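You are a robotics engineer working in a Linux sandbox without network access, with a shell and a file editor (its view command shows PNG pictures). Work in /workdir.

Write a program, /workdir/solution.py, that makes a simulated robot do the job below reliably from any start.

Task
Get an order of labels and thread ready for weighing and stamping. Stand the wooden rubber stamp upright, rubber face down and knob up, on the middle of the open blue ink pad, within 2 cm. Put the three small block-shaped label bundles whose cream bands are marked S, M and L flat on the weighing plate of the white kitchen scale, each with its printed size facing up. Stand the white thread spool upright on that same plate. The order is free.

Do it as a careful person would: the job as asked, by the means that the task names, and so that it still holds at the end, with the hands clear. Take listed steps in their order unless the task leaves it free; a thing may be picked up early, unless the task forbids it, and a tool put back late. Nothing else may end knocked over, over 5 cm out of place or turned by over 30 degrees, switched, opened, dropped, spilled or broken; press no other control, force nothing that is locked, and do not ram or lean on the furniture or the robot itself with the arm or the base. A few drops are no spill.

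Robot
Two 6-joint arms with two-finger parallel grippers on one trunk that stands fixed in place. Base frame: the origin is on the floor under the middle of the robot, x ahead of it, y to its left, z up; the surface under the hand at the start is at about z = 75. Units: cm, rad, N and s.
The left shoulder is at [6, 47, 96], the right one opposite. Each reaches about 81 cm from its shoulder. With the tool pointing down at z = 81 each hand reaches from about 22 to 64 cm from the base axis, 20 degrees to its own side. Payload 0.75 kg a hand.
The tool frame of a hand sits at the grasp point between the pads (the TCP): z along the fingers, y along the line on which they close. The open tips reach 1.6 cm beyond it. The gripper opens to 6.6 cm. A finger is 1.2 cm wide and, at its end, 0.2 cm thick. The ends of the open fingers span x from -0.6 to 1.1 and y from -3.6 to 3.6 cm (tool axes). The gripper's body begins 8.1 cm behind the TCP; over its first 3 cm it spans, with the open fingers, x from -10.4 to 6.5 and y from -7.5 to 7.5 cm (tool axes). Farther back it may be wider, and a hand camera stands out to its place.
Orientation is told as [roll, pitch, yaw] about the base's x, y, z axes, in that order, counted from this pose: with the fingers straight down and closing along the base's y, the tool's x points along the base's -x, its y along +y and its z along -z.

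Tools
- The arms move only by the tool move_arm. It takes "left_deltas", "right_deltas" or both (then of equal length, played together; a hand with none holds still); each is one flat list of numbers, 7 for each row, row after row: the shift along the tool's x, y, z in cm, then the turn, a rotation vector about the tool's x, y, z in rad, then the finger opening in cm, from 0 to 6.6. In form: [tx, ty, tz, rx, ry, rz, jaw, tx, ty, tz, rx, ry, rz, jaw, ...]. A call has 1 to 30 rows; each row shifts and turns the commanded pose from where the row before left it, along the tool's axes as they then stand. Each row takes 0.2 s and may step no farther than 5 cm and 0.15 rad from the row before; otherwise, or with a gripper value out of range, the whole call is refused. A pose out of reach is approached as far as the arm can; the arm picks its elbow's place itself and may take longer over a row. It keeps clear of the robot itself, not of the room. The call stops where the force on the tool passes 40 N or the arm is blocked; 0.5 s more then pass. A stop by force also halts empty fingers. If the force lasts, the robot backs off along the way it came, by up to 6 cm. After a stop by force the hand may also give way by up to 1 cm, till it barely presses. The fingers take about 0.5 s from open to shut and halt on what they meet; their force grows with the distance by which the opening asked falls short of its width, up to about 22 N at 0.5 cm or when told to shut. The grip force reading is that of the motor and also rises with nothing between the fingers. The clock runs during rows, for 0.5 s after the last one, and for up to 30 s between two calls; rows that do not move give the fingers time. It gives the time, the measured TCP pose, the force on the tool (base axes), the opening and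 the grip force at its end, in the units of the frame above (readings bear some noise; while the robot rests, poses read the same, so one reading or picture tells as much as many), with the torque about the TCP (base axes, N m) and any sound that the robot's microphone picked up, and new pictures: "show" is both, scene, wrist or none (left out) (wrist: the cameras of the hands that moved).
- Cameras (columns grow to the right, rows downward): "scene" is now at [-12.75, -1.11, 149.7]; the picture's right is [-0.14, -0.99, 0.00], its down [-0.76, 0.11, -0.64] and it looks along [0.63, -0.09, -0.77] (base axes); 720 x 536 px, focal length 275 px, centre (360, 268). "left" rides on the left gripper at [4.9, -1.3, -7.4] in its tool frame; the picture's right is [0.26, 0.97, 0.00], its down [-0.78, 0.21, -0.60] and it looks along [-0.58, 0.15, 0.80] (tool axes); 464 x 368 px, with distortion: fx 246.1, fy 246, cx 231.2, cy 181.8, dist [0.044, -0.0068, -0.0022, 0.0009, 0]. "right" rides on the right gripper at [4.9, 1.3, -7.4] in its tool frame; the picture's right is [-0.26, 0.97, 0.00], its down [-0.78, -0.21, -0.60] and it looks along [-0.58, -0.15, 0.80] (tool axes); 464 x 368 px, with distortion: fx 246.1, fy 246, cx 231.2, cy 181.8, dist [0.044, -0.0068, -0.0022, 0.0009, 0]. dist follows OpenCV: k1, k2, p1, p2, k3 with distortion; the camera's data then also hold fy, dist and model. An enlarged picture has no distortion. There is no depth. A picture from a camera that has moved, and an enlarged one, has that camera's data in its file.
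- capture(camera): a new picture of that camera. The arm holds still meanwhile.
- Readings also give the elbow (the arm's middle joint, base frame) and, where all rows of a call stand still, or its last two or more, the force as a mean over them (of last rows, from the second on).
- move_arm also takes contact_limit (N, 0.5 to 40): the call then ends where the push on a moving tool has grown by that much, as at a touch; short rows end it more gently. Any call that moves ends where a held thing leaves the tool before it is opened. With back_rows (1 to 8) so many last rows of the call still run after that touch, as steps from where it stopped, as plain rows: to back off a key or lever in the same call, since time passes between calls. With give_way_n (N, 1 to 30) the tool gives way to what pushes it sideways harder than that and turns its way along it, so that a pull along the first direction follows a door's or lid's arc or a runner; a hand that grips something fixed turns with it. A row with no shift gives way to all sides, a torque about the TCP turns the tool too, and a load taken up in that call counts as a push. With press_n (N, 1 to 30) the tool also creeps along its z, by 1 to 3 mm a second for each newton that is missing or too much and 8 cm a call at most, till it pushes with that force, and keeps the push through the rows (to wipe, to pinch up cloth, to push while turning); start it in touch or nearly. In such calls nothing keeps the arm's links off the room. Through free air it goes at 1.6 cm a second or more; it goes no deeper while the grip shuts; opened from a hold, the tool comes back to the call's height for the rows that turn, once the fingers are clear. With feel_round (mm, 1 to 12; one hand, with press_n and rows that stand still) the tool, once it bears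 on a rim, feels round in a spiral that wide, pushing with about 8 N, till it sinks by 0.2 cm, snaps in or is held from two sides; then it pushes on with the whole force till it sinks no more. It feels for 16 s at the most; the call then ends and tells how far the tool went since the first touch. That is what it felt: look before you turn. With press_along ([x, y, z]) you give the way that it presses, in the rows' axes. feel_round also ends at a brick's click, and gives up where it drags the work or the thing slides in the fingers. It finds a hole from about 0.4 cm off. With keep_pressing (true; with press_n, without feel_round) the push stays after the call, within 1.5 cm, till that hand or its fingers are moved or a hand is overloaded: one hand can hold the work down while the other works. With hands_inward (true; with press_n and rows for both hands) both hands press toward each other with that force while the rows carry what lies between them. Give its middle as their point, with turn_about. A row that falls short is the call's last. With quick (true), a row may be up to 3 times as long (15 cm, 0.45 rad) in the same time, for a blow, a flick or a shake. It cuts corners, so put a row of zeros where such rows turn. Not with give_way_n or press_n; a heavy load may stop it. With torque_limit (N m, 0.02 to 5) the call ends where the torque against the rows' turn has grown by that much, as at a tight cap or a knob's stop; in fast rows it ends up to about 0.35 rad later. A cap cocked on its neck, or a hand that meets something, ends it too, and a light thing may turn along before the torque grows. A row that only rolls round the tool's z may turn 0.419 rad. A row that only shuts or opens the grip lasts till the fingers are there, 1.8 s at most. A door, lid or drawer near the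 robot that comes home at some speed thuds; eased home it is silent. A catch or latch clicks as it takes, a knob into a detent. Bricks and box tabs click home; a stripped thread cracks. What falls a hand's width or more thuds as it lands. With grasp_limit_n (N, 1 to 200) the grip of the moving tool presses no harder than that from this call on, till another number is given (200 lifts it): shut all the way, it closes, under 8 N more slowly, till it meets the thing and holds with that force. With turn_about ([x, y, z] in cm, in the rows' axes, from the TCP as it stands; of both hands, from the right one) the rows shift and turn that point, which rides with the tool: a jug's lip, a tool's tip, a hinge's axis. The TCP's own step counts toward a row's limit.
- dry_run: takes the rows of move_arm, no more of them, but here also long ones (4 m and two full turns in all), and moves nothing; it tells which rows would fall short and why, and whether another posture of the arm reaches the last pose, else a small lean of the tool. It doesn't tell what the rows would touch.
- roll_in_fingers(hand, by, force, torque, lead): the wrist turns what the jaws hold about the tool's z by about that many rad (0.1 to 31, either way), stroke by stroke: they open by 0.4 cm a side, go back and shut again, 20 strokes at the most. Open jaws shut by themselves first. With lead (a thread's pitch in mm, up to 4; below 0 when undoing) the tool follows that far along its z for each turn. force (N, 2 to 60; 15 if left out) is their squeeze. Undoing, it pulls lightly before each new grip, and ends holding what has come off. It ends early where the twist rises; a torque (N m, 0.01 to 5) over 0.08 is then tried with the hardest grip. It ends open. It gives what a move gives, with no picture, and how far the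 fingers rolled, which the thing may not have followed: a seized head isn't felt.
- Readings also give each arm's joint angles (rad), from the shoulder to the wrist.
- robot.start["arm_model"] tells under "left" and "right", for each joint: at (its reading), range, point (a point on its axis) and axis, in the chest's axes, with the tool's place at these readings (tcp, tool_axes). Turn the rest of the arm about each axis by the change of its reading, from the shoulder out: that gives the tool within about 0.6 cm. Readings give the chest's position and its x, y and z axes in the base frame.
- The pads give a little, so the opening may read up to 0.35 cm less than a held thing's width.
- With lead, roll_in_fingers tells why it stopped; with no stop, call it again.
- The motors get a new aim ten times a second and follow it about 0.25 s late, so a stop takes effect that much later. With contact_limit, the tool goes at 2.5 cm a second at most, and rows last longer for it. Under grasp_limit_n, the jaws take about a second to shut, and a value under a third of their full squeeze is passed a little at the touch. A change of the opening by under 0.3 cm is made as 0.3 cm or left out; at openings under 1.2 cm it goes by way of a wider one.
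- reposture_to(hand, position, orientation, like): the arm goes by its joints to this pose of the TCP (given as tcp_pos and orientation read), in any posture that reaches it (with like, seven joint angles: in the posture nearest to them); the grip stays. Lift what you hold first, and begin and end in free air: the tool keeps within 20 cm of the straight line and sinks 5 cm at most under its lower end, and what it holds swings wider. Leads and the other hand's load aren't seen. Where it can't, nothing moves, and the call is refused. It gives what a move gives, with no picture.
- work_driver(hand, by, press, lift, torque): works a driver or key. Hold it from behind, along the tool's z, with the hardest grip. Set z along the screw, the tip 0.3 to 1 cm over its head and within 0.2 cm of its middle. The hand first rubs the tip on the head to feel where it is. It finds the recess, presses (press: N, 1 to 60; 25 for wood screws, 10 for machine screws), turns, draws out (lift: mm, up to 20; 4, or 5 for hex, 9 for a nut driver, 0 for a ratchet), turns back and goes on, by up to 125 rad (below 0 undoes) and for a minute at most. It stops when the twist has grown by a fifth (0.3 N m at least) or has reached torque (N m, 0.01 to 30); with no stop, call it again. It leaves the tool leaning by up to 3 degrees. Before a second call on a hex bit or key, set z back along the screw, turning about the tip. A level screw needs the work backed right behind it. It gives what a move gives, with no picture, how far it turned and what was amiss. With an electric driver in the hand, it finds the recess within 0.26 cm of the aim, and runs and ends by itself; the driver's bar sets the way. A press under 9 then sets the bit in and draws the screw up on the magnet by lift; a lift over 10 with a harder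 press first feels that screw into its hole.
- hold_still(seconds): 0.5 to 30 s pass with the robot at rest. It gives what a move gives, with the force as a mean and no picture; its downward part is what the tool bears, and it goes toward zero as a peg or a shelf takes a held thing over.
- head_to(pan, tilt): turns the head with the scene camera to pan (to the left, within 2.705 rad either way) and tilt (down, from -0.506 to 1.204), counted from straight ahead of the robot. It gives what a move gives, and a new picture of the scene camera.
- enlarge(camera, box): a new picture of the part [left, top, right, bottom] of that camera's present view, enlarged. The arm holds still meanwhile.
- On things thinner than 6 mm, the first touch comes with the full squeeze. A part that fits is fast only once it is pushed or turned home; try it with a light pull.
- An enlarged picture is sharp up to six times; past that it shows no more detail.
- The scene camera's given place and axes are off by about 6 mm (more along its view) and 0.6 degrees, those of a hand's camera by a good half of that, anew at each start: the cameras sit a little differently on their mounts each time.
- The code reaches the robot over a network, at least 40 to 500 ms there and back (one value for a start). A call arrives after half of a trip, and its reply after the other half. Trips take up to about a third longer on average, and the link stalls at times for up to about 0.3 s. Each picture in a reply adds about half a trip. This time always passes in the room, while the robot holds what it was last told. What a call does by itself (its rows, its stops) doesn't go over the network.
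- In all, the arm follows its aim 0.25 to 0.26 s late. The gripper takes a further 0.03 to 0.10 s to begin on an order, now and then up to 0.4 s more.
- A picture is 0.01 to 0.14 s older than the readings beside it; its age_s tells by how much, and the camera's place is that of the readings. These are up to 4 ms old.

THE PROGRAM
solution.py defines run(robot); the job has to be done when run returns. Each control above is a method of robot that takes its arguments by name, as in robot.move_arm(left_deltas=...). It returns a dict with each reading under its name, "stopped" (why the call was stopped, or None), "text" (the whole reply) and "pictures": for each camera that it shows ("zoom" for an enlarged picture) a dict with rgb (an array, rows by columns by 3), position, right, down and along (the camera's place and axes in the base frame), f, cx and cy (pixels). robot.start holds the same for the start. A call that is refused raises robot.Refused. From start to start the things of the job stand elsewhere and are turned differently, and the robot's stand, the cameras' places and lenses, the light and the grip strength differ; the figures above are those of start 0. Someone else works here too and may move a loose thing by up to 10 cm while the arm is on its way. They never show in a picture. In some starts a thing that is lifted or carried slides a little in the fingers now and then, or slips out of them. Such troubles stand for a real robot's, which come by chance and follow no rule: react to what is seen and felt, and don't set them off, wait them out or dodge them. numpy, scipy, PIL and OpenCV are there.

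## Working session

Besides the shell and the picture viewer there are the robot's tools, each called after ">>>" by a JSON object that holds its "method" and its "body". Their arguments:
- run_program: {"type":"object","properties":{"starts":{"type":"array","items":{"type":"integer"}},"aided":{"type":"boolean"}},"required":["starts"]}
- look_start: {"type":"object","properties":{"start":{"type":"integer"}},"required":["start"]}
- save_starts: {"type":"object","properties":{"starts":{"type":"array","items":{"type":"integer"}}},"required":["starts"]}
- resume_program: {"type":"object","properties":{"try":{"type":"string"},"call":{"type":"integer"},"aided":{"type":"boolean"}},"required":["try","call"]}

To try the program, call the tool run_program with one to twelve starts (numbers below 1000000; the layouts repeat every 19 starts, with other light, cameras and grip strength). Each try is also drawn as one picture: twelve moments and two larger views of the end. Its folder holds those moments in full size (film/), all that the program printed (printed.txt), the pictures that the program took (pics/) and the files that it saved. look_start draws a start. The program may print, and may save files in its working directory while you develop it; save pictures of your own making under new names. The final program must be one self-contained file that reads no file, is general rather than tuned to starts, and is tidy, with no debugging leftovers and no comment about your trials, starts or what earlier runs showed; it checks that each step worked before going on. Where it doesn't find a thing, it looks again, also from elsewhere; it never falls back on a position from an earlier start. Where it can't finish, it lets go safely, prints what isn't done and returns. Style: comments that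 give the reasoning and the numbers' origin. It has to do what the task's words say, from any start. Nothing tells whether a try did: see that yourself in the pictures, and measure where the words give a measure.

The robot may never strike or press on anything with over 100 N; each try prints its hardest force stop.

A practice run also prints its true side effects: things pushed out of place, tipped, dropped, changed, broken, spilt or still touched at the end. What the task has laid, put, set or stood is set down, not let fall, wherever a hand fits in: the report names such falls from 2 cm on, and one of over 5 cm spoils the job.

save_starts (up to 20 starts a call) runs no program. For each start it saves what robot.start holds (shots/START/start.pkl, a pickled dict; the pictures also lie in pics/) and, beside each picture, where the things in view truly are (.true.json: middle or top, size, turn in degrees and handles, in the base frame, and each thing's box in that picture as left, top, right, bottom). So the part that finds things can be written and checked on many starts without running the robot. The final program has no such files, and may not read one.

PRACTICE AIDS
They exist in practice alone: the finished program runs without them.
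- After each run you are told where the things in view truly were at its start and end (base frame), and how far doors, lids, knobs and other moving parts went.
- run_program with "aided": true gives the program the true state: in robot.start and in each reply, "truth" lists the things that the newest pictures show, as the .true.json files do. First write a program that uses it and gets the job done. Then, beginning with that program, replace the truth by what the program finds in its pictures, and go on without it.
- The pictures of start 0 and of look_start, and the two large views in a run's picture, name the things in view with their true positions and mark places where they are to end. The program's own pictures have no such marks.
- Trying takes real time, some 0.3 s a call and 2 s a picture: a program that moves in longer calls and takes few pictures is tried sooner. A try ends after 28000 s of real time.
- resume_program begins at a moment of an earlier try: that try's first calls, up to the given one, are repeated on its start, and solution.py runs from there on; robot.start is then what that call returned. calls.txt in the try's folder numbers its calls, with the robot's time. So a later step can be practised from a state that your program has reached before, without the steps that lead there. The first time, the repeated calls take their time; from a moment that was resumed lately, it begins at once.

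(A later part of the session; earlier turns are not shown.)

```bash
cd /workdir; cat work/src/40_arm.py work/src/50_find.py
```

```text
# ---------------------------------------------------------------- cameras and arms

DOWN = np.diag([-1.0, 1.0, -1.0])          # the tool's axes at orientation [0, 0, 0]
UPPER_ARM, FOREARM, WRIST = 30.6, 30.0, 20.0       # lengths, from robot.start["arm_model"]
TIP = 1.6                                  # the fingertips lie this far beyond the TCP
PAD_X = 0.36                               # and their middle this far along the tool's x
WIDEST = 6.6
GAZE = unit(np.array([-0.58, 0, 0.8]))     # a hand camera looks this way, through the TCP
SQUEEZE = 16.0                             # N: far more than these light things need, yet harmless


def finger_points(gap, side, length):
    """The corners of one tapering finger, every cm up from its tip (tool frame)."""
    return np.array([[x, side * (gap / 2 + y), TIP - h] for h in range(length + 1)
                     for x in (-0.15 - 0.2 * h, 0.85 + 0.36 * h) for y in (0, 0.25 + 0.36 * h)])


def hand_points(gap):
    """The fingers, the camera and the underside of the gripper's body (robot's description)."""
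    return np.vstack([finger_points(gap, -1, 7), finger_points(gap, 1, 7), grid((4, 5.8), (-2.2, 0, 2.2), (-6.4,)),
                      grid(np.linspace(-10.4, 6.5, 9), np.linspace(-7.5, 7.5, 8), (-8.1,))])


def finger_outline(gap):
    """The edges of the fingers that stand against the background in the hand's camera."""
    shape = Shape([4, 4, 4])
    for side in (-1, 1):
        for line in ([[-0.12, 0, 0], [-0.93, 0, -4.5]], [[0.83, 0.2, 0], [1.44, 1.0, -2.5]],
                     [[-0.12, 0, 0], [0.83, 0, 0]]):
            shape.add_line((np.array(line) + [0, gap / 2, TIP]) * [1, side, 1])
    return shape


def enlarged(robot, camera, whole, points):
    """The picture of the part of the whole view that holds these points; sharp up to six times."""
    size = np.array(whole.rgb.shape[1::-1], float)
    pixels = whole.project(points)
    half = size / 2 * np.clip((np.ptp(pixels, axis=0) / size).max(), 1 / 6, 1)
    middle = np.clip((pixels.min(0) + pixels.max(0)) / 2, half, size - half)
    box = [int(round(edge)) for edge in (*(middle - half), *(middle + half))]
    return robot.enlarge(camera=camera, box=box)["pictures"]["zoom"]


class Head:
    def __init__(self, robot):
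        self.robot = robot
        self.whole = View(robot.head_to(pan=0.0, tilt=0.95)["pictures"]["scene"])     # at the table's middle
        self.shift = np.zeros(3)
        self.calibrated = False

    def close_up(self, points):
        view = View(enlarged(self.robot, "scene", self.whole, points))
        view.pose = shifted(view.pose, self.shift)
        return view

    def calibrate(self, scale):
        """The camera's place is up to 3 cm off along its view; the scale's apparent size tells how far."""
        view = self.close_up(scale[:3, 3] + SCALE.radius * compass(8))
        self.shift = scale[:3, 3] - view.fit(SCALE, scale, AFLOAT)[:3, 3]
        self.calibrated = True


class Arm:
    """One arm.  Its pose is the hand's true one, in the frame in which the head sees the table.

    The joints' friction lets the hand stop up to 2 cm short of a command.  So each
    move is sent as the step from where the hand is to where it should be: this never
    overshoots, and repeating it takes up what is left.
    """

    def __init__(self, robot, name):
        self.robot, self.name = robot, name
        self.shoulder = np.add(robot.start["chest position"], robot.start["arm_model"][name]["point"][1])
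        # Corrections of the readings, found with the hand's camera.
        self.offset, self.tilt, self.mount = np.zeros(3), np.eye(3), np.zeros(3)
        self.usual_offset = None           # known once the arm is calibrated
        self.jaw = WIDEST
        self.whole = None
        self.read(robot.start)

    def read(self, reply):
        axes = Rotation.from_euler("xyz", reply[self.name + "_orientation"]).as_matrix() @ DOWN
        self.reading = pose_at(reply[self.name + "_tcp_pos"], axes)
        self.gap, self.elbow = reply[self.name + "_finger_gap"], np.array(reply[self.name + "_elbow"])

    @property
    def pose(self):
        return pose_at(self.reading[:3, 3] + self.offset, self.tilt @ self.reading[:3, :3])

    @property
    def rest(self):
        """Beside the table's working area, where the arm hides none of it from the head."""
        return pose_at(self.shoulder + [22, 0, 4], DOWN)

    def hide_in(self, view):
        """Mark what the arm may hide: the fingers, the gripper's body, and links 8 cm thick."""
        cube = grid(*[(-4, 4)] * 3)
        joints = [self.shoulder, self.elbow, backed(self.pose, WRIST)[:3, 3], backed(self.pose, 12)[:3, 3]]
        for a, b in zip(joints, joints[1:]):
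            view.hide(np.vstack([a + cube, b + cube]))
        for points in (np.vstack([finger_points(self.gap, side, 9) for side in (-1, 1)]),
                       grid((-2.5, 3.5), (-7.5, 7.5), (-8.1, -12)), grid((-10.4, 6.5), (-2.5, 2.5), (-7, -13))):
            view.hide(apply(self.pose, points))

    def holds(self, width):
        """The pads give, so the gap reads about 0.3 cm under the width."""
        return abs(self.gap + 0.3 - width) < 0.4

    @property
    def is_empty(self):
        """Of shut fingers; the thinnest thing is 1.36 cm."""
        return self.gap < 0.6

    def bearing(self, place):
        return math.atan2(place[1] - self.shoulder[1], place[0] - self.shoulder[0])

    def strain(self, poses):
        """Per pose: 0 for an easy posture, more toward the arm's limits, infinite beyond them."""
        axes = self.tilt.T @ poses[:, :3, :3]
        wrist = poses[:, :3, 3] - self.offset - WRIST * axes[..., 2] - self.shoulder
        span = np.linalg.norm(wrist, axis=1)
        outward = unit(wrist * [1, 1, 0])
        slope = (np.arcsin(wrist[:, 2] / span)
                 - np.arccos(np.clip((FOREARM ** 2 + span ** 2 - UPPER_ARM ** 2) / (2 * FOREARM * span), -1, 1)))
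        forearm = outward * np.cos(slope)[:, None] + np.outer(np.sin(slope), Z)
        across = np.cross(Z, outward)
        along = np.einsum("ki,kij->kj", forearm, axes)
        pitch = np.arccos(np.clip(along[:, 2], -1, 1))
        forearm_roll = np.arctan2((across * axes[..., 2]).sum(1), (np.cross(across, forearm) * axes[..., 2]).sum(1))
        hand_roll = np.arctan2(along[:, 1], -along[:, 0])
        # Near full stretch (60.6) friction reads as a force that stops the arm.  The wrist
        # bends by 2.2 rad at most, and near 0 the forearm would have to whip round.
        possible = ((20 < span) & (span < 57) & (0.3 < pitch) & (pitch < 2.08)
                    & (np.abs(forearm_roll) < 1.5) & (np.abs(hand_roll) < 2.6))
        effort = ((np.maximum(span - 49, 0) / 4) ** 2 + (np.maximum(0.7 - pitch, 0) / 0.2) ** 2
                  + (forearm_roll / 0.9) ** 2 + (hand_roll / 1.8) ** 4)
        return np.where(possible, effort, np.inf)

    def between(self, start, end, count):
        """count + 1 poses along the straight line.

        The turn is spread evenly as seen from the shoulder, so that the wrist does not
        take the way round through its stop.
        """
        first, last = (turn(-self.bearing(pose[:3, 3]) * Z) @ pose[:3, :3] for pose in (start, end))
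        vector = turn_vector(first.T @ last)
        return np.array([pose_at(place, turn(self.bearing(place) * Z) @ first @ turn(vector * share))
                         for place, share in zip(np.linspace(start[:3, 3], end[:3, 3], count + 1),
                                                 np.linspace(0, 1, count + 1))])

    def send(self, rows, **options):
        try:
            reply = self.robot.move_arm(**{self.name + "_deltas": [float(v) for v in np.ravel(rows)]}, **options)
        except self.robot.Refused as refusal:
            raise Trouble(f"a move of the {self.name} arm was refused: {refusal}") from refusal
        self.read(reply)
        if reply["stopped"]:
            raise Trouble(f"the {self.name} arm stopped: {reply['stopped']}")
        return reply

    def stay(self, rows, **options):
        return self.send([[0, 0, 0, 0, 0, 0, self.jaw]] * rows, **options)

    def go(self, pose, pace=4.0):
        """One straight move, at pace cm a row (0.2 s) and 0.12 rad a row at most."""
        target = pose_at(pose[:3, 3] - self.offset, self.tilt.T @ pose[:3, :3])
        count = max(1, math.ceil(np.linalg.norm(target[:3, 3] - self.reading[:3, 3]) / pace))
        while True:
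            poses = self.between(self.reading, target, count)
            if angle_between(poses[:-1], poses[1:]).max() < min(0.12, 0.07 * pace):
                break
            count += 1
        steps = [inverse(a) @ b for a, b in zip(poses, poses[1:])]
        rows = [[*step[:3, 3], *turn_vector(step[:3, :3]), self.jaw] for step in steps]
        for first in range(0, count, 30):
            self.send(rows[first:first + 30])

    def settle(self, pose, pace=1.5, within=0.25):
        """Go to the pose and make up for the lag."""
        for _ in range(7):
            self.go(pose, pace)
            error = np.linalg.norm(self.pose[:3, 3] - pose[:3, 3])
            if error < within and angle_between(self.pose, pose) < 2.5 * DEG:
                return
        if error > within + 0.4 or angle_between(self.pose, pose) > 5 * DEG:
            raise Trouble(f"the {self.name} arm does not get where it should")

    def wind_up(self):
        """Prepare to rise after a descent.

        Friction holds the shoulder for the first 0.05 rad, while the elbow would already
        swing the hand 1.5 cm inward.  So the shoulder gets most of that ahead.
        """
        axis = turn(self.bearing(self.pose[:3, 3]) * Z) @ Y
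        self.go(pose_at(self.shoulder, turn(-0.04 * axis)) @ pose_at(-self.shoulder) @ self.pose, pace=3.0)

    def touch_down(self, lowest):
        """Sink till what the hand holds bears on something, or the TCP is as low as this.

        A press of 2 N is too light to slide the fingers.  It creeps 0.4 cm a second, so the
        first 6 s are enough to get past the friction; after that, standing still means touch.
        """
        for rows in (30, *[8] * 20):
            before = self.pose[2, 3]
            self.stay(rows, press_n=2, press_along=[float(v) for v in -self.reading[2, :3]])
            if rows < 30 and before - self.pose[2, 3] < 0.08 or self.pose[2, 3] < lowest:
                return

    def set_jaw(self, opening):
        self.jaw = opening
        self.stay(2, grasp_limit_n=SQUEEZE)

    def corrected(self, picture):
        """The view of a picture of this hand's camera, from where it truly is, less the fingers."""
        view = View(picture)
        view.pose = self.pose @ pose_at(self.mount) @ inverse(self.reading) @ view.pose
        for side in (-1, 1):
            view.hide(apply(self.pose, finger_points(self.gap, side, 7)), grow=4)
        return view

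    def snapshot(self):
        """A row at rest gives a picture with the readings that belong to it."""
        return self.stay(1, show="wrist")["pictures"][self.name]

    def look(self):
        self.whole = self.corrected(self.snapshot())
        return self.whole

    def close_up(self, points):
        return self.corrected(enlarged(self.robot, self.name, self.whole, points))

    def calibrate_mount(self, picture):
        """The camera sits up to 1 cm off its given place; the fingers in its picture tell how."""
        view, fingers = View(picture), finger_outline(self.gap)
        fits = [view.refine([(fingers, pose)], pose[:3, 3], [0.5, 0.5, 0.5, 0, 0, 0], (12, 8, 5, 3, 2, 2)) @ pose
                for pose in (self.reading @ pose_at(shift) for shift in grid(*[(-0.5, 0, 0.5)] * 3))]
        best = max(fits, key=lambda pose: view.agreement(fingers, pose))
        if view.agreement(fingers, best) > SURE:
            self.mount = -(inverse(self.reading) @ best)[:3, 3]

    def calibrate(self, mark, things, doubt):
        """Correct the readings, whose place is in doubt by so many cm, by the known things in view.

        Returns False if the biggest of them, mark, is not seen near its place.
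        """
        picture = self.snapshot()
        self.calibrate_mount(picture)
        view = self.corrected(picture)
        parts = [(thing.shape, thing.pose) for thing in things if view.frames(thing.pose[:3, 3])]
        # The picture may be off by 10 degrees, 45 pixels, and an edge is sought within 16: so try many starts.
        steps = np.linspace(-0.14, 0.14, 5)
        motions = [view.refine(parts, self.pose[:3, 3], [doubt, doubt, 0.4, 0.06, 0.06, 0.06],
                               (16, 12, 9, 6, 4, 3, 2, 2), np.r_[0, 0, 0, start])
                   for start in grid(steps, steps, (-0.07, 0, 0.07))]
        motion = max(motions, key=lambda motion: sum(shape.radius * view.agreement(shape, motion @ pose)
                                                     for shape, pose in parts))
        true = inverse(motion) @ self.pose             # things appear moved one way, so the hand is off the other
        if view.agreement(mark.shape, motion @ mark.pose) < SURE or distance(true, self.pose) > 3 * doubt:
            return False
        self.offset = self.usual_offset = true[:3, 3] - self.reading[:3, 3]
        self.tilt = true[:3, :3] @ self.reading[:3, :3].T
        return True

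    def align(self, known, seen):
        """A thing known at one pose is seen at another; returns where it is.

        The head's map and the hand's readings differ by up to 1 cm from place to place.
        What is more than that, the thing has moved.
        """
        wanted = self.offset + known[:3, 3] - seen[:3, 3]
        before, self.offset = self.offset, np.clip(wanted, self.usual_offset - 1, self.usual_offset + 1)
        return shifted(seen, self.offset - before)


# ---------------------------------------------------------------- finding the things

AREA = np.array([[18.0, -54.0], [66.0, 52.0]])     # the part of the table that the hands reach

# Middle lines of the printed letters on the band, in cm.
LETTERS = {"S": [(0.28, 0.62), (0.2, 0.79), (-0.03, 0.84), (-0.27, 0.78), (-0.33, 0.58), (-0.18, 0.42), (0.13, 0.28),
                 (0.29, 0.1), (0.22, -0.11), (-0.03, -0.17), (-0.28, -0.1), (-0.37, 0.1)],
           "M": [(-0.41, -0.17), (-0.41, 0.85), (0, -0.1), (0.41, 0.85), (0.41, -0.17)],
           "L": [(-0.23, 0.85), (-0.23, -0.14), (0.33, -0.14)]}


def letter_pattern(stroke):
    """The band's middle, 1.9 x 1.9 cm at 20 pixels a cm.  Its blank sides rule out XL and the like."""
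    def pixels(points):
        return np.rint((np.array(points) + 0.95) * 80).astype(np.int32)
    image = np.full((152, 152), 255, np.uint8)
    cv2.polylines(image, [pixels(stroke)], False, 0, 16)
    cv2.rectangle(image, *map(tuple, pixels([(-0.66, -0.8), (0.66, -0.45)]).tolist()), 170, -1)    # "50 pcs"
    return cv2.GaussianBlur(cv2.resize(image, (38, 38), interpolation=cv2.INTER_AREA), (0, 0), 1.2)


PATTERNS = {letter: letter_pattern(stroke) for letter, stroke in LETTERS.items()}


def read_band(view, pose):
    """(letter, pose with z on the printed side); the letter is None if no print is seen."""
    if pose[:3, 2] @ (view.eye - pose[:3, 3]) < 0:
        pose = pose @ pose_at(axes=turn(math.pi * X))
    steps = (np.arange(44) - 21.5) / 20
    face = grid(steps, steps, (BUNDLE.size[2] / 2,)).reshape(44, 44, 3).swapaxes(0, 1)
    grey = cv2.cvtColor(sample(view.rgb, view.project(apply(pose, face.reshape(-1, 3))).reshape(44, 44, 2)),
                        cv2.COLOR_RGB2GRAY)
    grey = cv2.GaussianBlur(grey, (0, 0), 0.8)
    likeness = {letter: max(cv2.matchTemplate(np.ascontiguousarray(image), pattern, cv2.TM_CCOEFF_NORMED).max()
                            for image in (grey, grey[::-1, ::-1]))
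                for letter, pattern in PATTERNS.items()}
    second, best = sorted(likeness, key=likeness.get)[-2:]
    if likeness[best] > max(0.62, likeness[second] + 0.08):
        return best, pose
    return None, pose @ pose_at(axes=turn(math.pi * X))


class Thing:
    def __init__(self, name, shape, letter=None):
        self.name, self.shape, self.letter = name, shape, letter
        self.pose = None           # as last seen, or as a hand left it
        self.seen = False          # a close look has shown it at that pose
        self.set_down = None       # where a hand set it down
        self.failed = []           # grasps that came to nothing

    @property
    def floor(self):
        return apply(self.pose, self.shape.hull)[:, 2].min()

    @property
    def top(self):
        return apply(self.pose, self.shape.hull)[:, 2].max()

    @property
    def upright(self):
        return (abs(self.pose[2, 2]) if self.shape is SPOOL else self.pose[2, 2]) > 0.97

    def is_still_in(self, view):
        pose = view.fit(self.shape, self.pose, ON_FLOOR)
        return (view.agreement(self.shape, pose) > 0.8 * SURE and distance(pose, self.pose) < 0.5
                and angle_between(pose, self.pose) < 8 * DEG and view.paint_fits(self.shape, pose))

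    def covers(self, place):
        return (np.abs(apply(inverse(self.pose), place)) < self.shape.size / 2).all()


class Table:
    """What is known of the things on the table."""

    def __init__(self):
        self.scale, self.pad = Thing("the scale", SCALE), Thing("the ink pad", PAD)
        self.stamp, self.spool = Thing("the stamp", STAMP), Thing("the spool", SPOOL)
        self.bundles = [Thing("bundle " + letter, BUNDLE, letter) for letter in LETTERS]
        self.things = [self.scale, self.pad, self.stamp, self.spool, *self.bundles]
        self.unread = []           # poses of bundles that show no letter

    def seated(self, view, shape, pose):
        """The pose, slid along the line of sight onto the scale, the pad or the table."""
        pixel, height = view.project(pose[:3, 3]), shape.resting((0, 0), 0, pose[:3, :3])[2, 3]
        for support in (self.scale, self.pad):
            if support.seen and shape.grips:
                place = view.at_height(pixel, support.top + height)
                if support.covers([*place[:2], support.pose[2, 3]]):
                    return pose_at(place, pose[:3, :3])
        return pose_at(view.at_height(pixel, TABLE + height), pose[:3, :3])

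    def fits(self, view, shape, place, window, keep):
        """(agreement, pose) of the shape, lying any way within window cm of place."""
        found = []
        floor = place[2] - shape.size[2] / 2
        for pose in view.candidates(shape, shape.poses(place, floor, shape.rests, 10), window, keep):
            if view.paint_fits(shape, pose):
                pose = view.fit(shape, self.seated(view, shape, pose), AFLOAT if shape is SCALE else ON_FLOOR)
                found.append((view.agreement(shape, pose), self.seated(view, shape, pose)))
        return found

    def is_taken(self, pose):
        return any(thing.seen and thing.covers(pose[:3, 3]) for thing in self.things)

    def inspect(self, camera, shape, guess, expected=False):
        """Take a close look near this pose; if it shows a missing thing of this shape, note it."""
        view = camera.close_up(guess[:3, 3] + (shape.radius + 2) * compass(8))
        found = self.fits(view, shape, guess[:3, 3], 2, 12)
        if expected:
            # A thing that is just where it was left needs less proof: white on white shows few edges.
            agreement, pose = view.locate(shape, guess, 1.5, ON_FLOOR)
            if distance(pose, guess) < 1.5 and view.paint_fits(shape, pose):
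                found.append((agreement + 0.15, self.seated(view, shape, pose)))
        if shape is BUNDLE:                # a letter is better proof than edges, which are dark on dark
            found = [(agreement + 0.25 * bool(read_band(view, pose)[0]), pose) for agreement, pose in found]
        agreement, pose = max((fit for fit in found if not self.is_taken(fit[1])), key=lambda fit: fit[0],
                              default=(0, None))
        if agreement < SURE:
            return
        letter = None
        if shape is BUNDLE:
            letter, pose = read_band(view, pose)
            self.unread = [other for other in self.unread if distance(other, pose) > 2]
            if letter is None:
                self.unread.append(pose)
        for thing in self.things:
            if thing.shape is shape and thing.letter == letter and not thing.seen:
                thing.pose, thing.seen = pose, True

    def check(self, camera, view):
        """Find the things that lie where they are expected."""
        self.unread = []
        for thing in self.things:
            thing.seen = thing.seen and thing.is_still_in(view)
        for thing in self.things:
            if not thing.seen and thing.pose is not None:
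                self.inspect(camera, thing.shape, thing.pose, expected=True)

    def missing(self, shape=None):
        return [thing for thing in self.things if not thing.seen and shape in (None, thing.shape)]

    def search(self, camera, view, shapes=(SCALE, PAD, STAMP, SPOOL, BUNDLE)):
        """Seek the missing things all over the view, in tiles within which the perspective is much the same."""
        for shape in shapes:
            if not self.missing(shape):
                continue
            half = max(3.5, 0.08 * (view.eye[2] - TABLE), 0.7 * shape.radius)
            tiles = grid(*(np.arange(low + half, high + half, 2 * half) for low, high in AREA.T),
                         (TABLE + shape.size[2] / 2,))
            found = [fit for tile in tiles if view.frames(tile) for fit in self.fits(view, shape, tile, 1.3 * half, 4)]
            tried = []
            for agreement, pose in sorted(found, key=lambda fit: -fit[0]):
                if agreement < 0.7 * SURE or not self.missing(shape) or len(tried) == 6:
                    break
                in_area = (AREA[0] - 2 < pose[:2, 3]).all() and (pose[:2, 3] < AREA[1] + 2).all()
                if in_area and not self.is_taken(pose) and all(distance(pose, other) > 2 for other in tried):
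                    tried.append(pose)
                    self.inspect(camera, shape, pose)

    def adopt_unread(self):
        """A bundle that shows no letter from any side is the missing one that was nearest, print down."""
        for thing in self.missing(BUNDLE):
            if self.unread:
                self.unread.sort(key=lambda pose: 0 if thing.pose is None else -distance(pose, thing.pose))
                thing.pose, thing.seen = self.unread.pop(), True
```

```bash
cd /workdir; cat work/src/60_plan.py work/src/70_job.py
```

```text
# ---------------------------------------------------------------- planning a move

CARRY = 1.7            # a load passes this high over things: the hand wavers by 1 cm, and a slip falls little
TIP_ROOM = 0.35        # fingertips stay this far over the surface: the error of the hand's height
HIGH = TABLE + 15      # an empty hand travels above this; the stamp on the pad is 9 high

Grasp = namedtuple("Grasp", "tool hold opening width")      # hold: the thing's pose in the tool frame
Goals = namedtuple("Goals", "poses effort floor support")   # support: the thing to set it on, or None
Plan = namedtuple("Plan", "effort arm thing grasp goal support")


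class Obstacles:
    """Things as upright blocks, and the robot's own platform (up to x = 18, 8.3 over the table)."""

    def __init__(self, things):
        blocks = [([-32, 0], np.eye(2), [50, 100], TABLE + 8.3)]
        for thing in things:
            a = unit(thing.pose[:2, np.abs(thing.pose[2, :3]).argmin()])
            axes = np.array([a, [-a[1], a[0]]])
            blocks.append((thing.pose[:2, 3], axes, np.abs(axes @ thing.pose[:2, :3]) @ thing.shape.size / 2,
                           thing.top))
        self.middles, self.axes, self.halves, self.tops = map(np.array, zip(*blocks))

    def gaps(self, points):
        """How far each point is beside and above each block."""
        local = np.einsum("...bj,bij->...bi", points[..., None, :2] - self.middles, self.axes)
        return np.linalg.norm(np.maximum(np.abs(local) - self.halves, 0), axis=-1), points[..., 2:] - self.tops

    def crowding(self, clouds, floor):
        """Per cloud of points: 0 with 1.8 cm of room or more, infinite under 0.5 (the map's error)."""
        beside, above = self.gaps(clouds)
        room = np.hypot(beside, np.maximum(above, 0))[..., self.tops > floor + 0.1].min((1, 2))
        return np.where(room > 0.5, 4 * np.maximum(1.8 - room, 0) ** 2, np.inf)

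    def lift(self, clouds):
        """How much each cloud has to rise to pass over the table and whatever is within 1.2 cm or so."""
        beside, above = self.gaps(clouds)
        over_blocks = (-above - 6 * np.maximum(beside - 1.2, 0)).max((1, 2))
        return CARRY + np.maximum(over_blocks, TABLE - clouds[..., 2].min(1))


def leaning(tools):
    """A hand that leans is more awkward, and sees less."""
    return (np.arccos(np.clip(-tools[:, 2, 2], -1, 1)) / (22 * DEG)) ** 2


def grounding(tools, opening, floor):
    """Infinite where the hand would touch the surface; the body, far from the TCP, needs 1 cm."""
    points = hand_points(opening)
    heights = tools[:, 2, :3] @ points.T + tools[:, 2, 3:] - floor
    return np.where((heights > np.where(points[:, 2] < -5, 1.0, 0.05)).all(1), 0, np.inf)


def grasp_of(thing, grip, side, lean):
    """The fingers close along the level, and lean about that line."""
    closing = thing.pose[:3, :3] @ grip.closing
    level = unit(closing * [1, 1, 0])
    along = turn(lean * level) @ -Z
    axes = np.array([np.cross(side * level, along), side * level, along]).T
    tool = pose_at(apply(thing.pose, grip.point) - axes @ [PAD_X, 0, TIP - grip.depth], axes)
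    short = thing.floor + TIP_ROOM - apply(tool, finger_points(0, 1, 0))[:, 2].min()
    tool = backed(tool, max(short, 0) / math.cos(lean))
    return Grasp(tool, inverse(tool) @ turned(thing.pose, np.cross(closing, level)), grip.opening, grip.width)


def standoff(tool, thing):
    """The pose from which the fingers go down round the thing: 1.5 cm over its top."""
    lowest = apply(tool, finger_points(0, 1, 0))[:, 2].min()
    return backed(tool, (thing.top + 1.5 - lowest) / -tool[2, 2])


def overhead(tool):
    """The high pose from which the hand comes down to this one, the thing in its camera's view."""
    pose = backed(tool, 7)
    return shifted(pose, max(HIGH - pose[2, 3], 0) * Z)


def grasps(arm, thing, obstacles):
    """(effort, grasp) for the ways in which this arm can take the thing, the easiest first."""
    found = [(grip.effort, grasp_of(thing, grip, side, lean * DEG))
             for grip in thing.shape.grips if abs(thing.pose[2, :3] @ grip.closing) < 0.13
             for side in (1, -1) for lean in range(-54, 55, 6)]
    tools = np.array([grasp.tool for _, grasp in found])
    approaches = np.array([standoff(tool, thing) for tool in tools])
    efforts = ([effort for effort, _ in found] + leaning(tools) + arm.strain(tools)
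               + 0.1 * arm.strain(np.array([overhead(pose) for pose in approaches])))
    for tool in thing.failed:
        efforts += 4 * (angle_between(tools, tool) < 30 * DEG)
    result = []
    for effort, (_, grasp), approach in zip(efforts, found, approaches):
        if effort < np.inf:
            clouds = apply(np.linspace(grasp.tool, approach, 4), hand_points(grasp.opening))
            effort += obstacles.crowding(clouds, thing.floor).max()
            result.append((effort + grounding(grasp.tool[None], grasp.opening, thing.floor)[0], grasp))
    return sorted((item for item in result if item[0] < np.inf), key=lambda item: item[0])


def best_goal(arm, grasp, goals, obstacles, limit=np.inf):
    """(effort, goal pose): the easiest of the goals for a thing held like this, if under limit."""
    tools = goals.poses @ inverse(grasp.hold)
    efforts = (goals.effort + leaning(tools) + arm.strain(tools) + 0.1 * arm.strain(shifted(tools, 4 * Z))
               + (angle_between(tools, grasp.tool) / (100 * DEG)) ** 2)
    best = (limit, None)
    order = np.argsort(efforts)
    for batch in np.split(order, np.arange(20, len(order), 20)):
        if efforts[batch[0]] >= best[0]:
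            break
        total = (efforts[batch] + grounding(tools[batch], grasp.opening, goals.floor)
                 + np.maximum(*(obstacles.crowding(apply(backed(tools[batch], by), hand_points(grasp.opening)),
                                                   goals.floor) for by in (0, 3))))
        if total.min() < best[0]:
            best = (total.min(), goals.poses[batch[total.argmin()]])
    return best


def route(arm, shape, grasp, start, end, obstacles):
    """The lowest way for a held thing, as the ends of level legs.

    It rather bends round a tall thing than passes over it.
    """
    points = np.vstack([hand_points(grasp.width), apply(grasp.hold, shape.hull)])
    legs = 1 + int(max(distance(start, end) / 4, angle_between(start, end) / 0.35))
    line = arm.between(start, end, 3 * legs)
    sideways = np.cross(Z, unit(end[:3, 3] - start[:3, 3]))
    best = (np.inf, None)
    for bulge, skew in [(0, 1), *itertools.product((-9, -6, -3, 3, 6, 9), (0.6, 1, 1.7))]:
        poses = shifted(line, np.outer(bulge * np.sin(math.pi * np.linspace(0, 1, len(line)) ** skew), sideways))
        poses[:, 2, 3] += obstacles.lift(apply(poses, points))
        heights = poses[:, 2, 3].copy()
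        for leg in range(legs):
            poses[3 * leg + 1:3 * leg + 4, 2, 3] = heights[3 * leg:3 * leg + 4].max()
        # Behind the start and the goal lies clutter that the map does not hold.
        overshoot = max(poses[:, 0, 3].max() - max(start[0, 3], end[0, 3]), 0)
        effort = (poses[:, 2, 3].max() + poses[:, 2, 3].mean() + 0.15 * abs(bulge) + overshoot
                  + 0.1 * min(arm.strain(poses).max(), 1000))
        if effort < best[0]:
            best = (effort, poses[3::3])
    return best[1]


def plan_move(arms, thing, goals, obstacles):
    """The easiest plan to bring the thing to one of the goals, or None."""
    best = None
    for arm in arms if len(goals.poses) else ():
        for effort, grasp in grasps(arm, thing, obstacles):
            more, goal = best_goal(arm, grasp, goals, obstacles, best.effort - effort if best else np.inf)
            if goal is not None and arm.strain(route(arm, thing.shape, grasp, grasp.tool, goal @ inverse(grasp.hold),
                                                     obstacles)).max() < np.inf:
                best = Plan(effort + more, arm, thing, grasp, goal, goals.support)
    return best


def viewpoints(arm, place):
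    """Poses above all things from which the hand's camera looks at place: the best for each of three headings."""
    for yaw in (0, -30, 30):
        poses, efforts = [], []
        for away, lean in itertools.product((14, 18, 22, 26, 30), range(-24, 31, 6)):
            axes = turn((arm.bearing(place) + yaw * DEG) * Z) @ turn(-lean * DEG * Y) @ DOWN
            poses.append(pose_at(place - away * axes @ GAZE, axes))
            # Slant and distance make a view poor.  The camera looks straightest down with the fingers leaning inward.
            efforts.append(12 * (1 + axes[2] @ GAZE) + 0.2 * away if poses[-1][2, 3] > HIGH - 2 else np.inf)
        efforts = arm.strain(np.array(poses)) + efforts
        if efforts.min() < np.inf:
            yield poses[efforts.argmin()]


# ---------------------------------------------------------------- the job

ROUNDS = 16                # five moves and a last look; the rest is for troubles


def area_corners(low=AREA[0, 1], high=AREA[1, 1]):
    return grid(AREA[:, 0], (low, high), (TABLE, TABLE + 8))


class Job:
    def __init__(self, robot):
        self.robot = robot
        self.arms = [Arm(robot, "left"), Arm(robot, "right")]
        self.table = Table()
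        self.loads = [*self.table.bundles, self.table.stamp, self.table.spool]
        self.head = Head(robot)
        self.overview = None

    # ---- looking

    def views(self):
        """The table from ever more sides: through the head, then from above through the hands."""
        yield self.head, self.overview
        for low, high in ((-54, -10), (-22, 22), (10, 52)):
            yield self.head, self.head.close_up(area_corners(low, high))
        for arm in self.arms:
            self.calibrate(arm)
            for place in grid((28, 50), np.sign(arm.shoulder[1]) * np.array([2, 20, 38]), (TABLE,)):
                for pose in itertools.islice(viewpoints(arm, place), 1):
                    arm.go(pose)
                    yield arm, arm.look()
            self.park(arm)

    def survey(self):
        if not self.head.calibrated:
            self.table.search(self.head, self.head.close_up(area_corners()), [SCALE])
            if self.table.scale.seen:
                self.head.calibrate(self.table.scale.pose)
        self.overview = self.head.close_up(area_corners())
        self.table.check(self.head, self.overview)
        for camera, view in self.views():
            self.table.search(camera, view)
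            if not self.table.missing():
                break
        self.table.adopt_unread()
        self.park_all()

    def calibrate(self, arm):
        """Learn how the hand truly lies, some degrees off its readings, from a look at the scale or the pad."""
        marks = [thing for thing in (self.table.scale, self.table.pad) if thing.seen]
        if arm.usual_offset is not None or not marks:
            return
        # Most of the offset is the head camera's error, up to 2 cm, and so the same for both arms.
        known = [other.usual_offset for other in self.arms if other.usual_offset is not None]
        arm.offset, doubt = (known[0], 0.6) if known else (arm.offset, 1.2)
        arm.jaw = 5.0                                  # both fingers are then well inside the picture
        for mark in marks:
            for pose in viewpoints(arm, mark.pose[:3, 3]):
                arm.go(pose)
                if arm.calibrate(mark, [thing for thing in self.table.things if thing.seen], doubt):
                    return
        raise Trouble(f"the {arm.name} camera does not see the scale or the pad where the head does")

    @staticmethod
    def sight(arm, thing):
        """Make sure that the thing is still there, and take aim at it."""
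        view = arm.look()
        agreement, pose = view.locate(thing.shape, thing.pose, 2.5, [1, 1, 0.3, 0, 0, 0.2])
        if agreement < 0.8 * SURE or distance(pose, thing.pose) > 2.2 or not view.paint_fits(thing.shape, pose):
            thing.seen = False
            raise Trouble(f"{thing.name} is not where it was")
        if thing.shape.is_round(pose):
            pose = pose_at(pose[:3, 3], thing.pose[:3, :3])
        thing.pose = arm.align(thing.pose, pose)

    # ---- deciding

    def support_for(self, thing):
        return self.table.pad if thing is self.table.stamp else self.table.scale

    def plate_margin(self, shape, pose):
        """How far the thing stays inside the weighing plate's edge."""
        points = apply(inverse(self.table.scale.pose) @ pose, shape.hull) - PLATE_MIDDLE
        return (PLATE_HALF - np.abs(points[:, :2])).min()

    def is_placed(self, thing):
        support = self.support_for(thing)
        if not (thing.seen and support.seen and thing.upright and abs(thing.floor - support.top) < 0.3):
            return False
        if thing is self.table.stamp:
            return distance(thing.pose, support.pose) < 1.3        # 2 cm, less the error of seeing it
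        return self.plate_margin(thing.shape, thing.pose) > 0

    def obstacles(self, but):
        return Obstacles([thing for thing in self.table.things if thing is not but and thing.pose is not None])

    def goals(self, thing, poses, efforts, floor, support):
        """Those of the poses at which the thing itself has room."""
        poses = np.array(poses).reshape(-1, 4, 4)
        efforts = efforts + self.obstacles(thing).crowding(apply(poses, thing.shape.hull), floor)
        return Goals(poses[efforts < np.inf], efforts[efforts < np.inf], floor, support)

    @staticmethod
    def uprights(thing, axes=np.eye(3)):
        return [(axes, 360)] + [(axes @ turn(math.pi * X), 360)] * (thing.shape is SPOOL)

    def destination(self, thing):
        support = self.support_for(thing)
        rests = self.uprights(thing, support.pose[:3, :3])
        if thing is self.table.stamp:
            # Turned by more than 23 degrees, the rubber would reach past the felt.
            poses = np.array(STAMP.poses(support.pose[:3, 3], support.top, rests, 10))
            efforts = 8 * np.maximum(np.abs(poses[:, :3, 0] @ support.pose[:3, 1]) - 0.25, 0)
            return self.goals(thing, poses, efforts, support.top, support)
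        spots = apply(support.pose, PLATE_MIDDLE + grid(*[np.linspace(-4, 4, 5)] * 2, (0,)))
        poses = np.array([pose for spot in spots for pose in thing.shape.poses(spot, support.top, rests, 15)
                          if self.plate_margin(thing.shape, pose) > 0.8])
        # Corners first, which leaves room for the rest.
        efforts = 0.7 * (5.7 - distance(poses, support.pose @ pose_at(PLATE_MIDDLE)))
        return self.goals(thing, poses, efforts, support.top, support)

    def parking(self, thing, rests, near):
        """Goals on bare table, the nearer to near the better."""
        spots = [spot for spot in grid(np.arange(25, 50, 4), np.arange(-40, 41, 4), (TABLE,))
                 if self.overview.is_plain(spot, thing.shape.radius + 1.5)]
        spots.sort(key=lambda spot: distance(pose_at(spot), near))
        poses = np.array([pose for spot in spots[:30] for pose in thing.shape.poses(spot, TABLE, rests, 15)])
        poses = poses.reshape(-1, 4, 4)
        return self.goals(thing, poses, 0.2 * distance(poses, near), TABLE, None)

    def stopovers(self, thing):
        """Where to put a thing that no hand can bring home in one go."""
        if thing.upright:
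            # Hand it over: set it down where the other arm reaches it, before the robot's middle.
            yield self.parking(thing, self.uprights(thing), pose_at([26, -0.3 * thing.pose[1, 3], 0]))
            return
        yield self.parking(thing, self.uprights(thing), thing.pose)
        if thing.shape is BUNDLE:          # print down: a wrist gives a quarter turn at a time
            yield self.parking(thing, [(turn(side * 90 * DEG * X), 360) for side in (1, -1)], thing.pose)

    def next_plan(self):
        waiting = [thing for thing in self.loads
                   if thing.seen and self.support_for(thing).seen and not self.is_placed(thing)]
        waiting.sort(key=lambda thing: len(thing.failed) // 3)
        for goal_sets in (lambda thing: [self.destination(thing)], self.stopovers):
            for thing in waiting:
                for goals in goal_sets(thing):
                    plan = plan_move(self.arms, thing, goals, self.obstacles(thing))
                    if plan:
                        return plan
        return None

    # ---- moving

    def park(self, arm):
        if distance(arm.pose, arm.rest) > 4:
            if arm.pose[2, 3] < HIGH - 1:
                arm.settle(shifted(arm.pose, (HIGH - arm.pose[2, 3]) * Z), pace=2.5, within=2.0)
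            arm.go(arm.rest)

    def park_all(self):
        for arm in self.arms:
            self.park(arm)

    def take(self, arm, thing, grasp):
        """Look from afar and from near, go down, shut; returns the grasp as it came out."""
        arm.jaw = grasp.opening
        taken = inverse(thing.pose) @ grasp.tool
        arm.settle(overhead(standoff(grasp.tool, thing)), pace=4.0, within=1.2)
        self.sight(arm, thing)
        arm.settle(standoff(thing.pose @ taken, thing), within=0.4)
        self.sight(arm, thing)
        arm.settle(thing.pose @ taken, pace=1.0)
        thing.seen = False
        hold = inverse(arm.pose) @ thing.pose
        arm.set_jaw(0.0)
        if not arm.holds(grasp.width):
            self.let_go(arm, thing, grasp)
            raise Trouble(f"the fingers did not close properly on {thing.name}")
        # Shutting centres the thing between the fingers and squares it to them.
        return grasp._replace(hold=shifted(grasp.hold, (hold - grasp.hold)[:3, 3] * [1, 0, 1]))

    def carry(self, arm, thing, grasp, goal):
        for leg in route(arm, thing.shape, grasp, arm.pose, goal @ inverse(grasp.hold), self.obstacles(thing)):
            for _ in range(5):             # friction swallows the first 2 cm of a rise
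                if arm.pose[2, 3] > leg[2, 3] - 0.4:
                    break
                arm.go(shifted(arm.pose, (leg[2, 3] - arm.pose[2, 3]) * Z), pace=1.0)
            arm.go(leg, pace=1.2)
            if arm.is_empty:
                raise Trouble(f"{thing.name} has slipped out")

    def has_moved(self, support, arm, thing):
        """Look past the arm at where its load is to go, and find that anew if someone has shifted it."""
        place = support.pose[:3, 3]
        view = self.head.close_up(place + (support.shape.radius + 10) * compass(8))
        arm.hide_in(view)
        view.hide(apply(thing.pose, thing.shape.hull))
        if support.is_still_in(view):
            return False
        agreement, pose = max(self.table.fits(view, support.shape, place, 12, 12), key=lambda fit: fit[0],
                              default=(0, None))
        if agreement < 0.8 * SURE:
            support.seen = False
            raise Trouble(f"{support.name} is not to be seen")
        support.pose = pose
        return True

    def let_go(self, arm, thing, grasp):
        thing.pose = arm.pose @ grasp.hold
        arm.set_jaw(grasp.opening)
        away = standoff(arm.pose, thing)
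        arm.wind_up()
        arm.settle(away, pace=1.0, within=1.0)

    def deliver(self, arm, thing, grasp, goal, support):
        for _ in range(3):
            self.carry(arm, thing, grasp, goal)
            thing.pose = arm.pose @ grasp.hold
            if support is None or not self.has_moved(support, arm, thing):
                break
            _, goal = best_goal(arm, grasp, self.destination(thing), self.obstacles(thing))
            if goal is None:
                raise Trouble(f"{support.name} has moved out of reach")
        if support:
            view = arm.look()
            view.hide(apply(arm.pose @ grasp.hold, thing.shape.hull), grow=6)
            arm.align(support.pose, view.refine([(support.shape, support.pose)], goal[:3, 3], [0.5, 0.5, 0, 0, 0, 0],
                                                (20, 14, 9, 5, 3)) @ support.pose)
        tool = goal @ inverse(grasp.hold)
        arm.settle(shifted(tool, 0.8 * Z), pace=0.8, within=0.3)
        arm.touch_down(tool[2, 3] - 0.8)

    def move(self, plan):
        """Whatever goes wrong on the way, the hand ends empty, and what it held is not dropped."""
        arm, thing = plan.arm, plan.thing
        self.calibrate(arm)
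        grasp = self.take(arm, thing, plan.grasp)
        origin = arm.pose @ grasp.hold
        try:
            arm.wind_up()
            self.deliver(arm, thing, grasp, plan.goal, plan.support)
        except Trouble:
            arm.look()
            if not arm.is_empty:
                try:
                    self.deliver(arm, thing, grasp, origin, None)
                except Trouble:
                    arm.touch_down(TABLE + TIP)
            raise
        finally:
            self.let_go(arm, thing, grasp)

    def work(self):
        for _ in range(ROUNDS):
            plan = None
            try:
                self.park_all()
                self.survey()
                plan = self.next_plan()
                if plan is None:
                    break
                self.move(plan)
            except Trouble as trouble:
                print("trouble:", trouble)
                if plan:
                    plan.thing.failed.append(plan.grasp.tool)
        self.park_all()
        left = [thing.name for thing in self.loads if not self.is_placed(thing)]
        print("not done: " + ", ".join(left) if left else "done")


def run(robot):
    Job(robot).work()
```

```bash
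cd /workdir; cat work/dev.py; cat work/summ.py; cat work/build.sh; grep -n -i -B6 -A8 "stopped\|trouble" runs/014_start17/log.txt | cut -c1-260 | head -80
```

```text
# ================================================================ development logging
import pickle, sys, traceback, time
np.set_printoptions(precision=2, suppress=True, linewidth=200)
_LOG, _LINES = [], []
def note(*a): _LINES.append(' '.join(str(x) for x in a))
def _strip(r):
    d = {k: v for k, v in r.items() if k != 'pictures'}
    d['pictures'] = {c: {k: v for k, v in p.items() if k != 'rgb'} for c, p in r.get('pictures', {}).items()}
    return d
class Proxy:
    def __init__(s, robot):
        s._r = robot; s.start = robot.start; s.Refused = robot.Refused
        _LOG.append(('start', {}, _strip(robot.start)))
    def __getattr__(s, name):
        def call(**k):
            who = '<'.join(f.name for f in traceback.extract_stack()[-2:-6:-1] if f.name not in ('send', 'stay', 'go', 'work', 'run', 'snapshot', 'enlarged'))
            r = getattr(s._r, name)(**k)
            _LOG.append((name, k, _strip(r)))
            n = len(_LOG) - 1
            if name == 'move_arm':
                side = 'left' if 'left_deltas' in k else 'right'
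                rows = np.reshape(k[side + '_deltas'], (-1, 7))
                note(n, '%.0fs' % r['time_s'], side[0], who, 'n%d' % len(rows), 'p', np.array(r[side + '_tcp_pos']), 'F', np.round(r[side + '_contact_force']),
                     'gap', r[side + '_finger_gap'], r[side + '_gripper_force'], r['stopped'] or '')
            else:
                note(n, name, k.get('camera', ''), who)
            return r
        return call
def _wrap(cls, name, after):
    f = cls.__dict__[name]
    static = isinstance(f, staticmethod)
    g = f.__func__ if static else f
    def w(*a, **k):
        r = g(*a, **k); after(r, *a, **k); return r
    setattr(cls, name, staticmethod(w) if static else w)
def _p(pose): return '%s yaw %.0f up %s' % (pose[:3, 3], math.degrees(math.atan2(pose[1, 0], pose[0, 0])), np.round(pose[2, :3], 1))
_NAMES = {BUNDLE: 'bundle', SPOOL: 'spool', STAMP: 'stamp', PAD: 'pad', SCALE: 'scale'}
_wrap(View, 'locate', lambda r, v, sh, pose, *a: note('  # locate', _NAMES[sh], '%.2f' % r[0], 'd', r[1][:3, 3] - pose[:3, 3], 'ang %.1f' % math.degrees(angle_between(r[1], pose))))
_wrap(Table, 'fits', lambda r, t, v, sh, place, window, keep: keep > 4 and note('  # close', _NAMES[sh], ['%.2f %s' % (a, _p(p)) for a, p in sorted(r, key=lambda x: -x[0])[:1]]))
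_wrap(Arm, 'calibrate', lambda r, a, m, *k: note('  # calib', r, m.name, a.name, 'offset', a.offset, 'tilt', np.degrees(turn_vector(a.tilt)), 'mount', a.mount))
_wrap(Job, 'next_plan', lambda r, j: r and note('  # PLAN', r.thing.name, r.arm.name, 'e %.1f' % r.effort, 'lean %.0f' % math.degrees(math.acos(-r.grasp.tool[2, 2])), 'w', r.grasp.width, 'from', _p(r.thing.pose), 'to', _p(r.goal), r.support and r.support.name))
_wrap(Job, 'deliver', lambda r, *a: None)
_wrap(Job, 'survey', lambda r, j: note('  # SURVEY', 'missing', [t.name for t in j.table.missing()], 'cpu %.0f' % time.process_time()))
_JOB, _REC = [], []
_wrap(Job, '__init__', lambda r, j, robot: _JOB.append(j))
def _record(view, cam, *a):
    j = _JOB[-1]; arm = cam if isinstance(cam, Arm) else None
    _REC.append(dict(call=len(_LOG) - 1, who=[f.name for f in traceback.extract_stack()[-3:-9:-1]], view=view.pose.copy(), arm=arm and arm.name,
                     hand=arm and arm.pose, gap=arm and arm.gap, hold=_HOLD[0] if arm and arm.jaw==0 else None, offset=arm and arm.offset, tilt=arm and arm.tilt, mount=arm and arm.mount,
                     things={t.name: (t.pose, t.seen) for t in j.table.things}, plan=_PLAN[-1] if _PLAN else None))
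_PLAN = []; _HOLD = [None]
_wrap(Job, 'take', lambda r, *a: _HOLD.__setitem__(0, r.hold))
_wrap(Head, 'calibrate', lambda r, h, p: note('  # head shift', h.shift))
_wrap(Arm, 'align', lambda r, a, k, s: note('  # align', s[:3, 3] - k[:3, 3], 'local', a.offset - a.usual_offset))
_wrap(Job, 'next_plan', lambda r, j: r and _PLAN.append((r.thing.name, r.support and r.support.name)))
_wrap(Arm, 'corrected', _record)
_wrap(Head, 'close_up', _record)
_print = print
def print(*a): note('  # PRINT', *a); _print(*a)
_run = run
def run(robot):
    try:
        _run(Proxy(robot))
    except Exception:
        note(traceback.format_exc()); raise
    finally:
        open('log.txt', 'w').write('\n'.join(_LINES) + '\n')
        pickle.dump(_LOG, open('log.pkl', 'wb')); pickle.dump(_REC, open('rec.pkl', 'wb'))
import sys,glob,re
for d in sorted(glob.glob('/workdir/runs/'+sys.argv[1]+'*')):
    L=open(d+'/log.txt').read().splitlines()
    print(d[14:],'plans',' '.join(l.split()[3][:2] for l in L if '# PLAN' in l))
    for i,l in enumerate(L):
        if re.search(sys.argv[2] if len(sys.argv)>2 else 'PRINT|calib False|Traceback|missing \[.+\]',l): print('   ',i+1,l.strip()[:170])
#!/bin/bash
# final: work/sol.py ; with a dev wrapper: solution.py
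cd /workdir; cat work/src/*.py > work/sol.py
if [ -n "$1" ]; then cat work/sol.py "$@" > solution.py; fi
71-49 73s r settle<take n1 p [ 34.82 -30.34  79.48] F [3. 3. 7.] gap 4.83 0.0 
72-50 74s r look n1 p [ 34.77 -30.36  79.45] F [3. 4. 6.] gap 4.83 0.2 
73-  # locate bundle 0.59 d [ 0.9  -0.9  -0.22] ang 0.4
74-  # align [ 0.9  -0.9  -0.22] local [-0.56  0.34  0.37]
75-51 75s r settle<take n4 p [ 35.3  -31.37  76.81] F [-14.  -5.  14.] gap 4.86 0.9 
76-52 76s r settle<take n1 p [ 35.37 -31.36  76.8 ] F [-23.  -8.  23.] gap 4.9 3.1 
77:53 77s r settle<take n1 p [ 35.35 -31.36  76.8 ] F [3. 3. 6.] gap 4.86 0.5 stopped in row 1 (right hand): the force on the tool passed its limit at 42 N (the readings are from after the stop); the commanded pose is now the measured one
78:  # PRINT trouble: the right arm stopped: stopped in row 1 (right hand): the force on the tool passed its limit at 42 N (the readings are from after the stop); the commanded pose is now the measured one
79-54 79s r settle<park n6 p [ 35.04 -31.64  88.69] F [ -2.  -1. -11.] gap 4.83 0.2 
80-55 81s r park<park_all n9 p [ 28.55 -47.88  99.86] F [ -0.   1. -11.] gap 4.83 0.0 
81-56 enlarge scene close_up<w<survey
82-57 enlarge scene close_up<w<inspect
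83-  # close pad ['0.77 [51.07 28.43 75.58] yaw 166 up [0. 0. 1.]']
84-  # locate pad 0.77 d [ 0.04 -0.02 -0.  ] ang 0.2
85-  # SURVEY missing [] cpu 17
86-  # PLAN bundle M right e 6.8 lean 24 w 2.24 from [ 35.15 -30.17  75.68] yaw 46 up [ 0. -0.  1.] to [45.84 -5.38 77.48] yaw -90 up [-0.  0.  1.] the scale
```

```bash
cd /workdir; python3 work/summ.py 014; cat work/rec.py | head -80
```

```text
014_start15 plans S M M L st sp
    73 # PRINT trouble: bundle M is not where it was
    245 # PRINT done
014_start16 plans S M L st sp
    228 # PRINT done
014_start17 plans S M M L st sp
    78 # PRINT trouble: the right arm stopped: stopped in row 1 (right hand): the force on the tool passed its limit at 42 N (the readings are from after the stop); the commande
    253 # PRINT done
014_start18 plans S M L st sp
    236 # PRINT done
014_start19 plans S S M L st sp
    38 # PRINT trouble: bundle S is not where it was
    242 # PRINT done
014_start20 plans S S M L st sp
    35 # PRINT trouble: bundle S is not where it was
    245 # PRINT done
014_start22 plans S M L st sp
    144 # calib False the scale left offset [ 0.3  -0.26  0.03] tilt [0. 0. 0.] mount [-0.05  0.09  0.34]
    228 # PRINT done
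014_start23 plans S M L st sp
    227 # PRINT done
014_start27 plans S M L st sp
    230 # PRINT done
014_start31 plans S M L st sp
    226 # PRINT done
import sys,os,pickle,json,glob,numpy as np,cv2
sys.path.insert(0,'/workdir/work')
import sol as S
np.set_printoptions(precision=2,suppress=True,linewidth=170)
SH={'the scale':S.SCALE,'the ink pad':S.PAD,'the stamp':S.STAMP,'the spool':S.SPOOL,'bundle S':S.BUNDLE,'bundle M':S.BUNDLE,'bundle L':S.BUNDLE}
TN={'label bundle':S.BUNDLE,'thread spool':S.SPOOL,'rubber stamp':S.STAMP,'ink pad':S.PAD,'kitchen scale':S.SCALE}
def rundir(r): return r if os.path.isdir(r) else sorted(glob.glob(f'/workdir/runs/{r}'))[-1]
def log(run):
    run=rundir(run);L=pickle.load(open(run+'/log.pkl','rb'))
    files=sorted(f for f in glob.glob(run+'/pics/*.png') if not os.path.basename(f).startswith('000'))
    k=0
    for name,kw,r in L[1:]:
        for c,p in r['pictures'].items():
            assert files[k].endswith(c+'.png'),(files[k],c);p['file']=files[k];k+=1
    for c,p in L[0][2]['pictures'].items():p['file']=f'{run}/pics/000_{c}.png'
    return L
def pic(p):
    q=dict(p);q['rgb']=cv2.imread(p['file'])[...,::-1].copy();return q
class Replay:
    class Refused(Exception):pass
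    def __init__(s,run):s.L=log(run);s.k=0;s.start=s.get()
    def get(s):
        r=dict(s.L[s.k][2]);r['pictures']={c:pic(p) for c,p in r['pictures'].items()};s.k+=1;return r
    def __getattr__(s,n):
        def f(**k):
            assert s.L[s.k][0]==n,(s.k,n,s.L[s.k][0]);return s.get()
        return f
def records(run):
    run=rundir(run);L=log(run);R=pickle.load(open(run+'/rec.pkl','rb'))
    for r in R:
        rep=L[r['call']][2];r['pic']=list(rep['pictures'].values())[0];r['truth']=rep.get('truth');r['run']=os.path.basename(run)
    return R
def view(r):
    v=S.View(pic(r['pic']));v.pose=r['view']
    if r['arm']:
        for side in(-1,1):v.hide(S.apply(r['hand'],S.finger_points(r['gap'],side,7)),grow=4)
    return v
def draw(v,ps,k=1,col=(0,255,0),im=None,mask=False):
    if im is None:
        im=v.rgb.copy()
        if mask: im[v.clear==0]=im[v.clear==0]//2+np.array([0,0,50],np.uint8)
        im=cv2.resize(im,None,fx=k,fy=k,interpolation=cv2.INTER_CUBIC)
    for part in ps:
        try:_,px,_=v.outline([part])
        except Exception:continue
        for u in px:
            if np.abs(u).max()<5000: cv2.circle(im,tuple(np.rint((u+.5)*k-.5).astype(int).tolist()),1 if k>=1 else 0,col,-1)
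    return im
def label(im,t):
    cv2.putText(im,t,(3,14),0,.45,(0,0,0),3);cv2.putText(im,t,(3,14),0,.45,(255,255,0),1);return im
def sheet(ims,cols=4,out='/workdir/work/a.png',k=1):
    h=max(i.shape[0] for i in ims);w=max(i.shape[1] for i in ims)
    W=np.zeros((h*((len(ims)+cols-1)//cols),w*cols,3),np.uint8)
    for n,i in enumerate(ims):W[h*(n//cols):h*(n//cols)+i.shape[0],w*(n%cols):w*(n%cols)+i.shape[1]]=i
    cv2.imwrite(out,cv2.resize(W,None,fx=k,fy=k,interpolation=cv2.INTER_AREA)[...,::-1])
def overlay(r,mask=True,k=1):
    v=view(r);ps=[(SH[n],p) for n,(p,s) in r['things'].items() if p is not None and not(r['hold'] is not None and n==r['plan'][0]) and v.local(p[:3,3])[2]>-10]
    im=draw(v,ps,k,mask=mask)
    if r['hold'] is not None: draw(v,[(SH[r['plan'][0]],r['hand']@r['hold'])],k,(255,0,0),im)
    return label(im,'%s #%d %s'%(r['run'],r['call'],'<'.join(w for w in r['who'][:3] if w!='w')))
if __name__=='__main__':
    R=records(sys.argv[1]);want=[int(a) for a in sys.argv[2:]]
    sheet([overlay(r) for r in R if r['call'] in want],4 if len(want)>3 else len(want))/workdir/work/summ.py:6: SyntaxWarning: invalid escape sequence '\['
  if re.search(sys.argv[2] if len(sys.argv)>2 else 'PRINT|calib False|Traceback|missing \[.+\]',l): print('   ',i+1,l.strip()[:170])
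```

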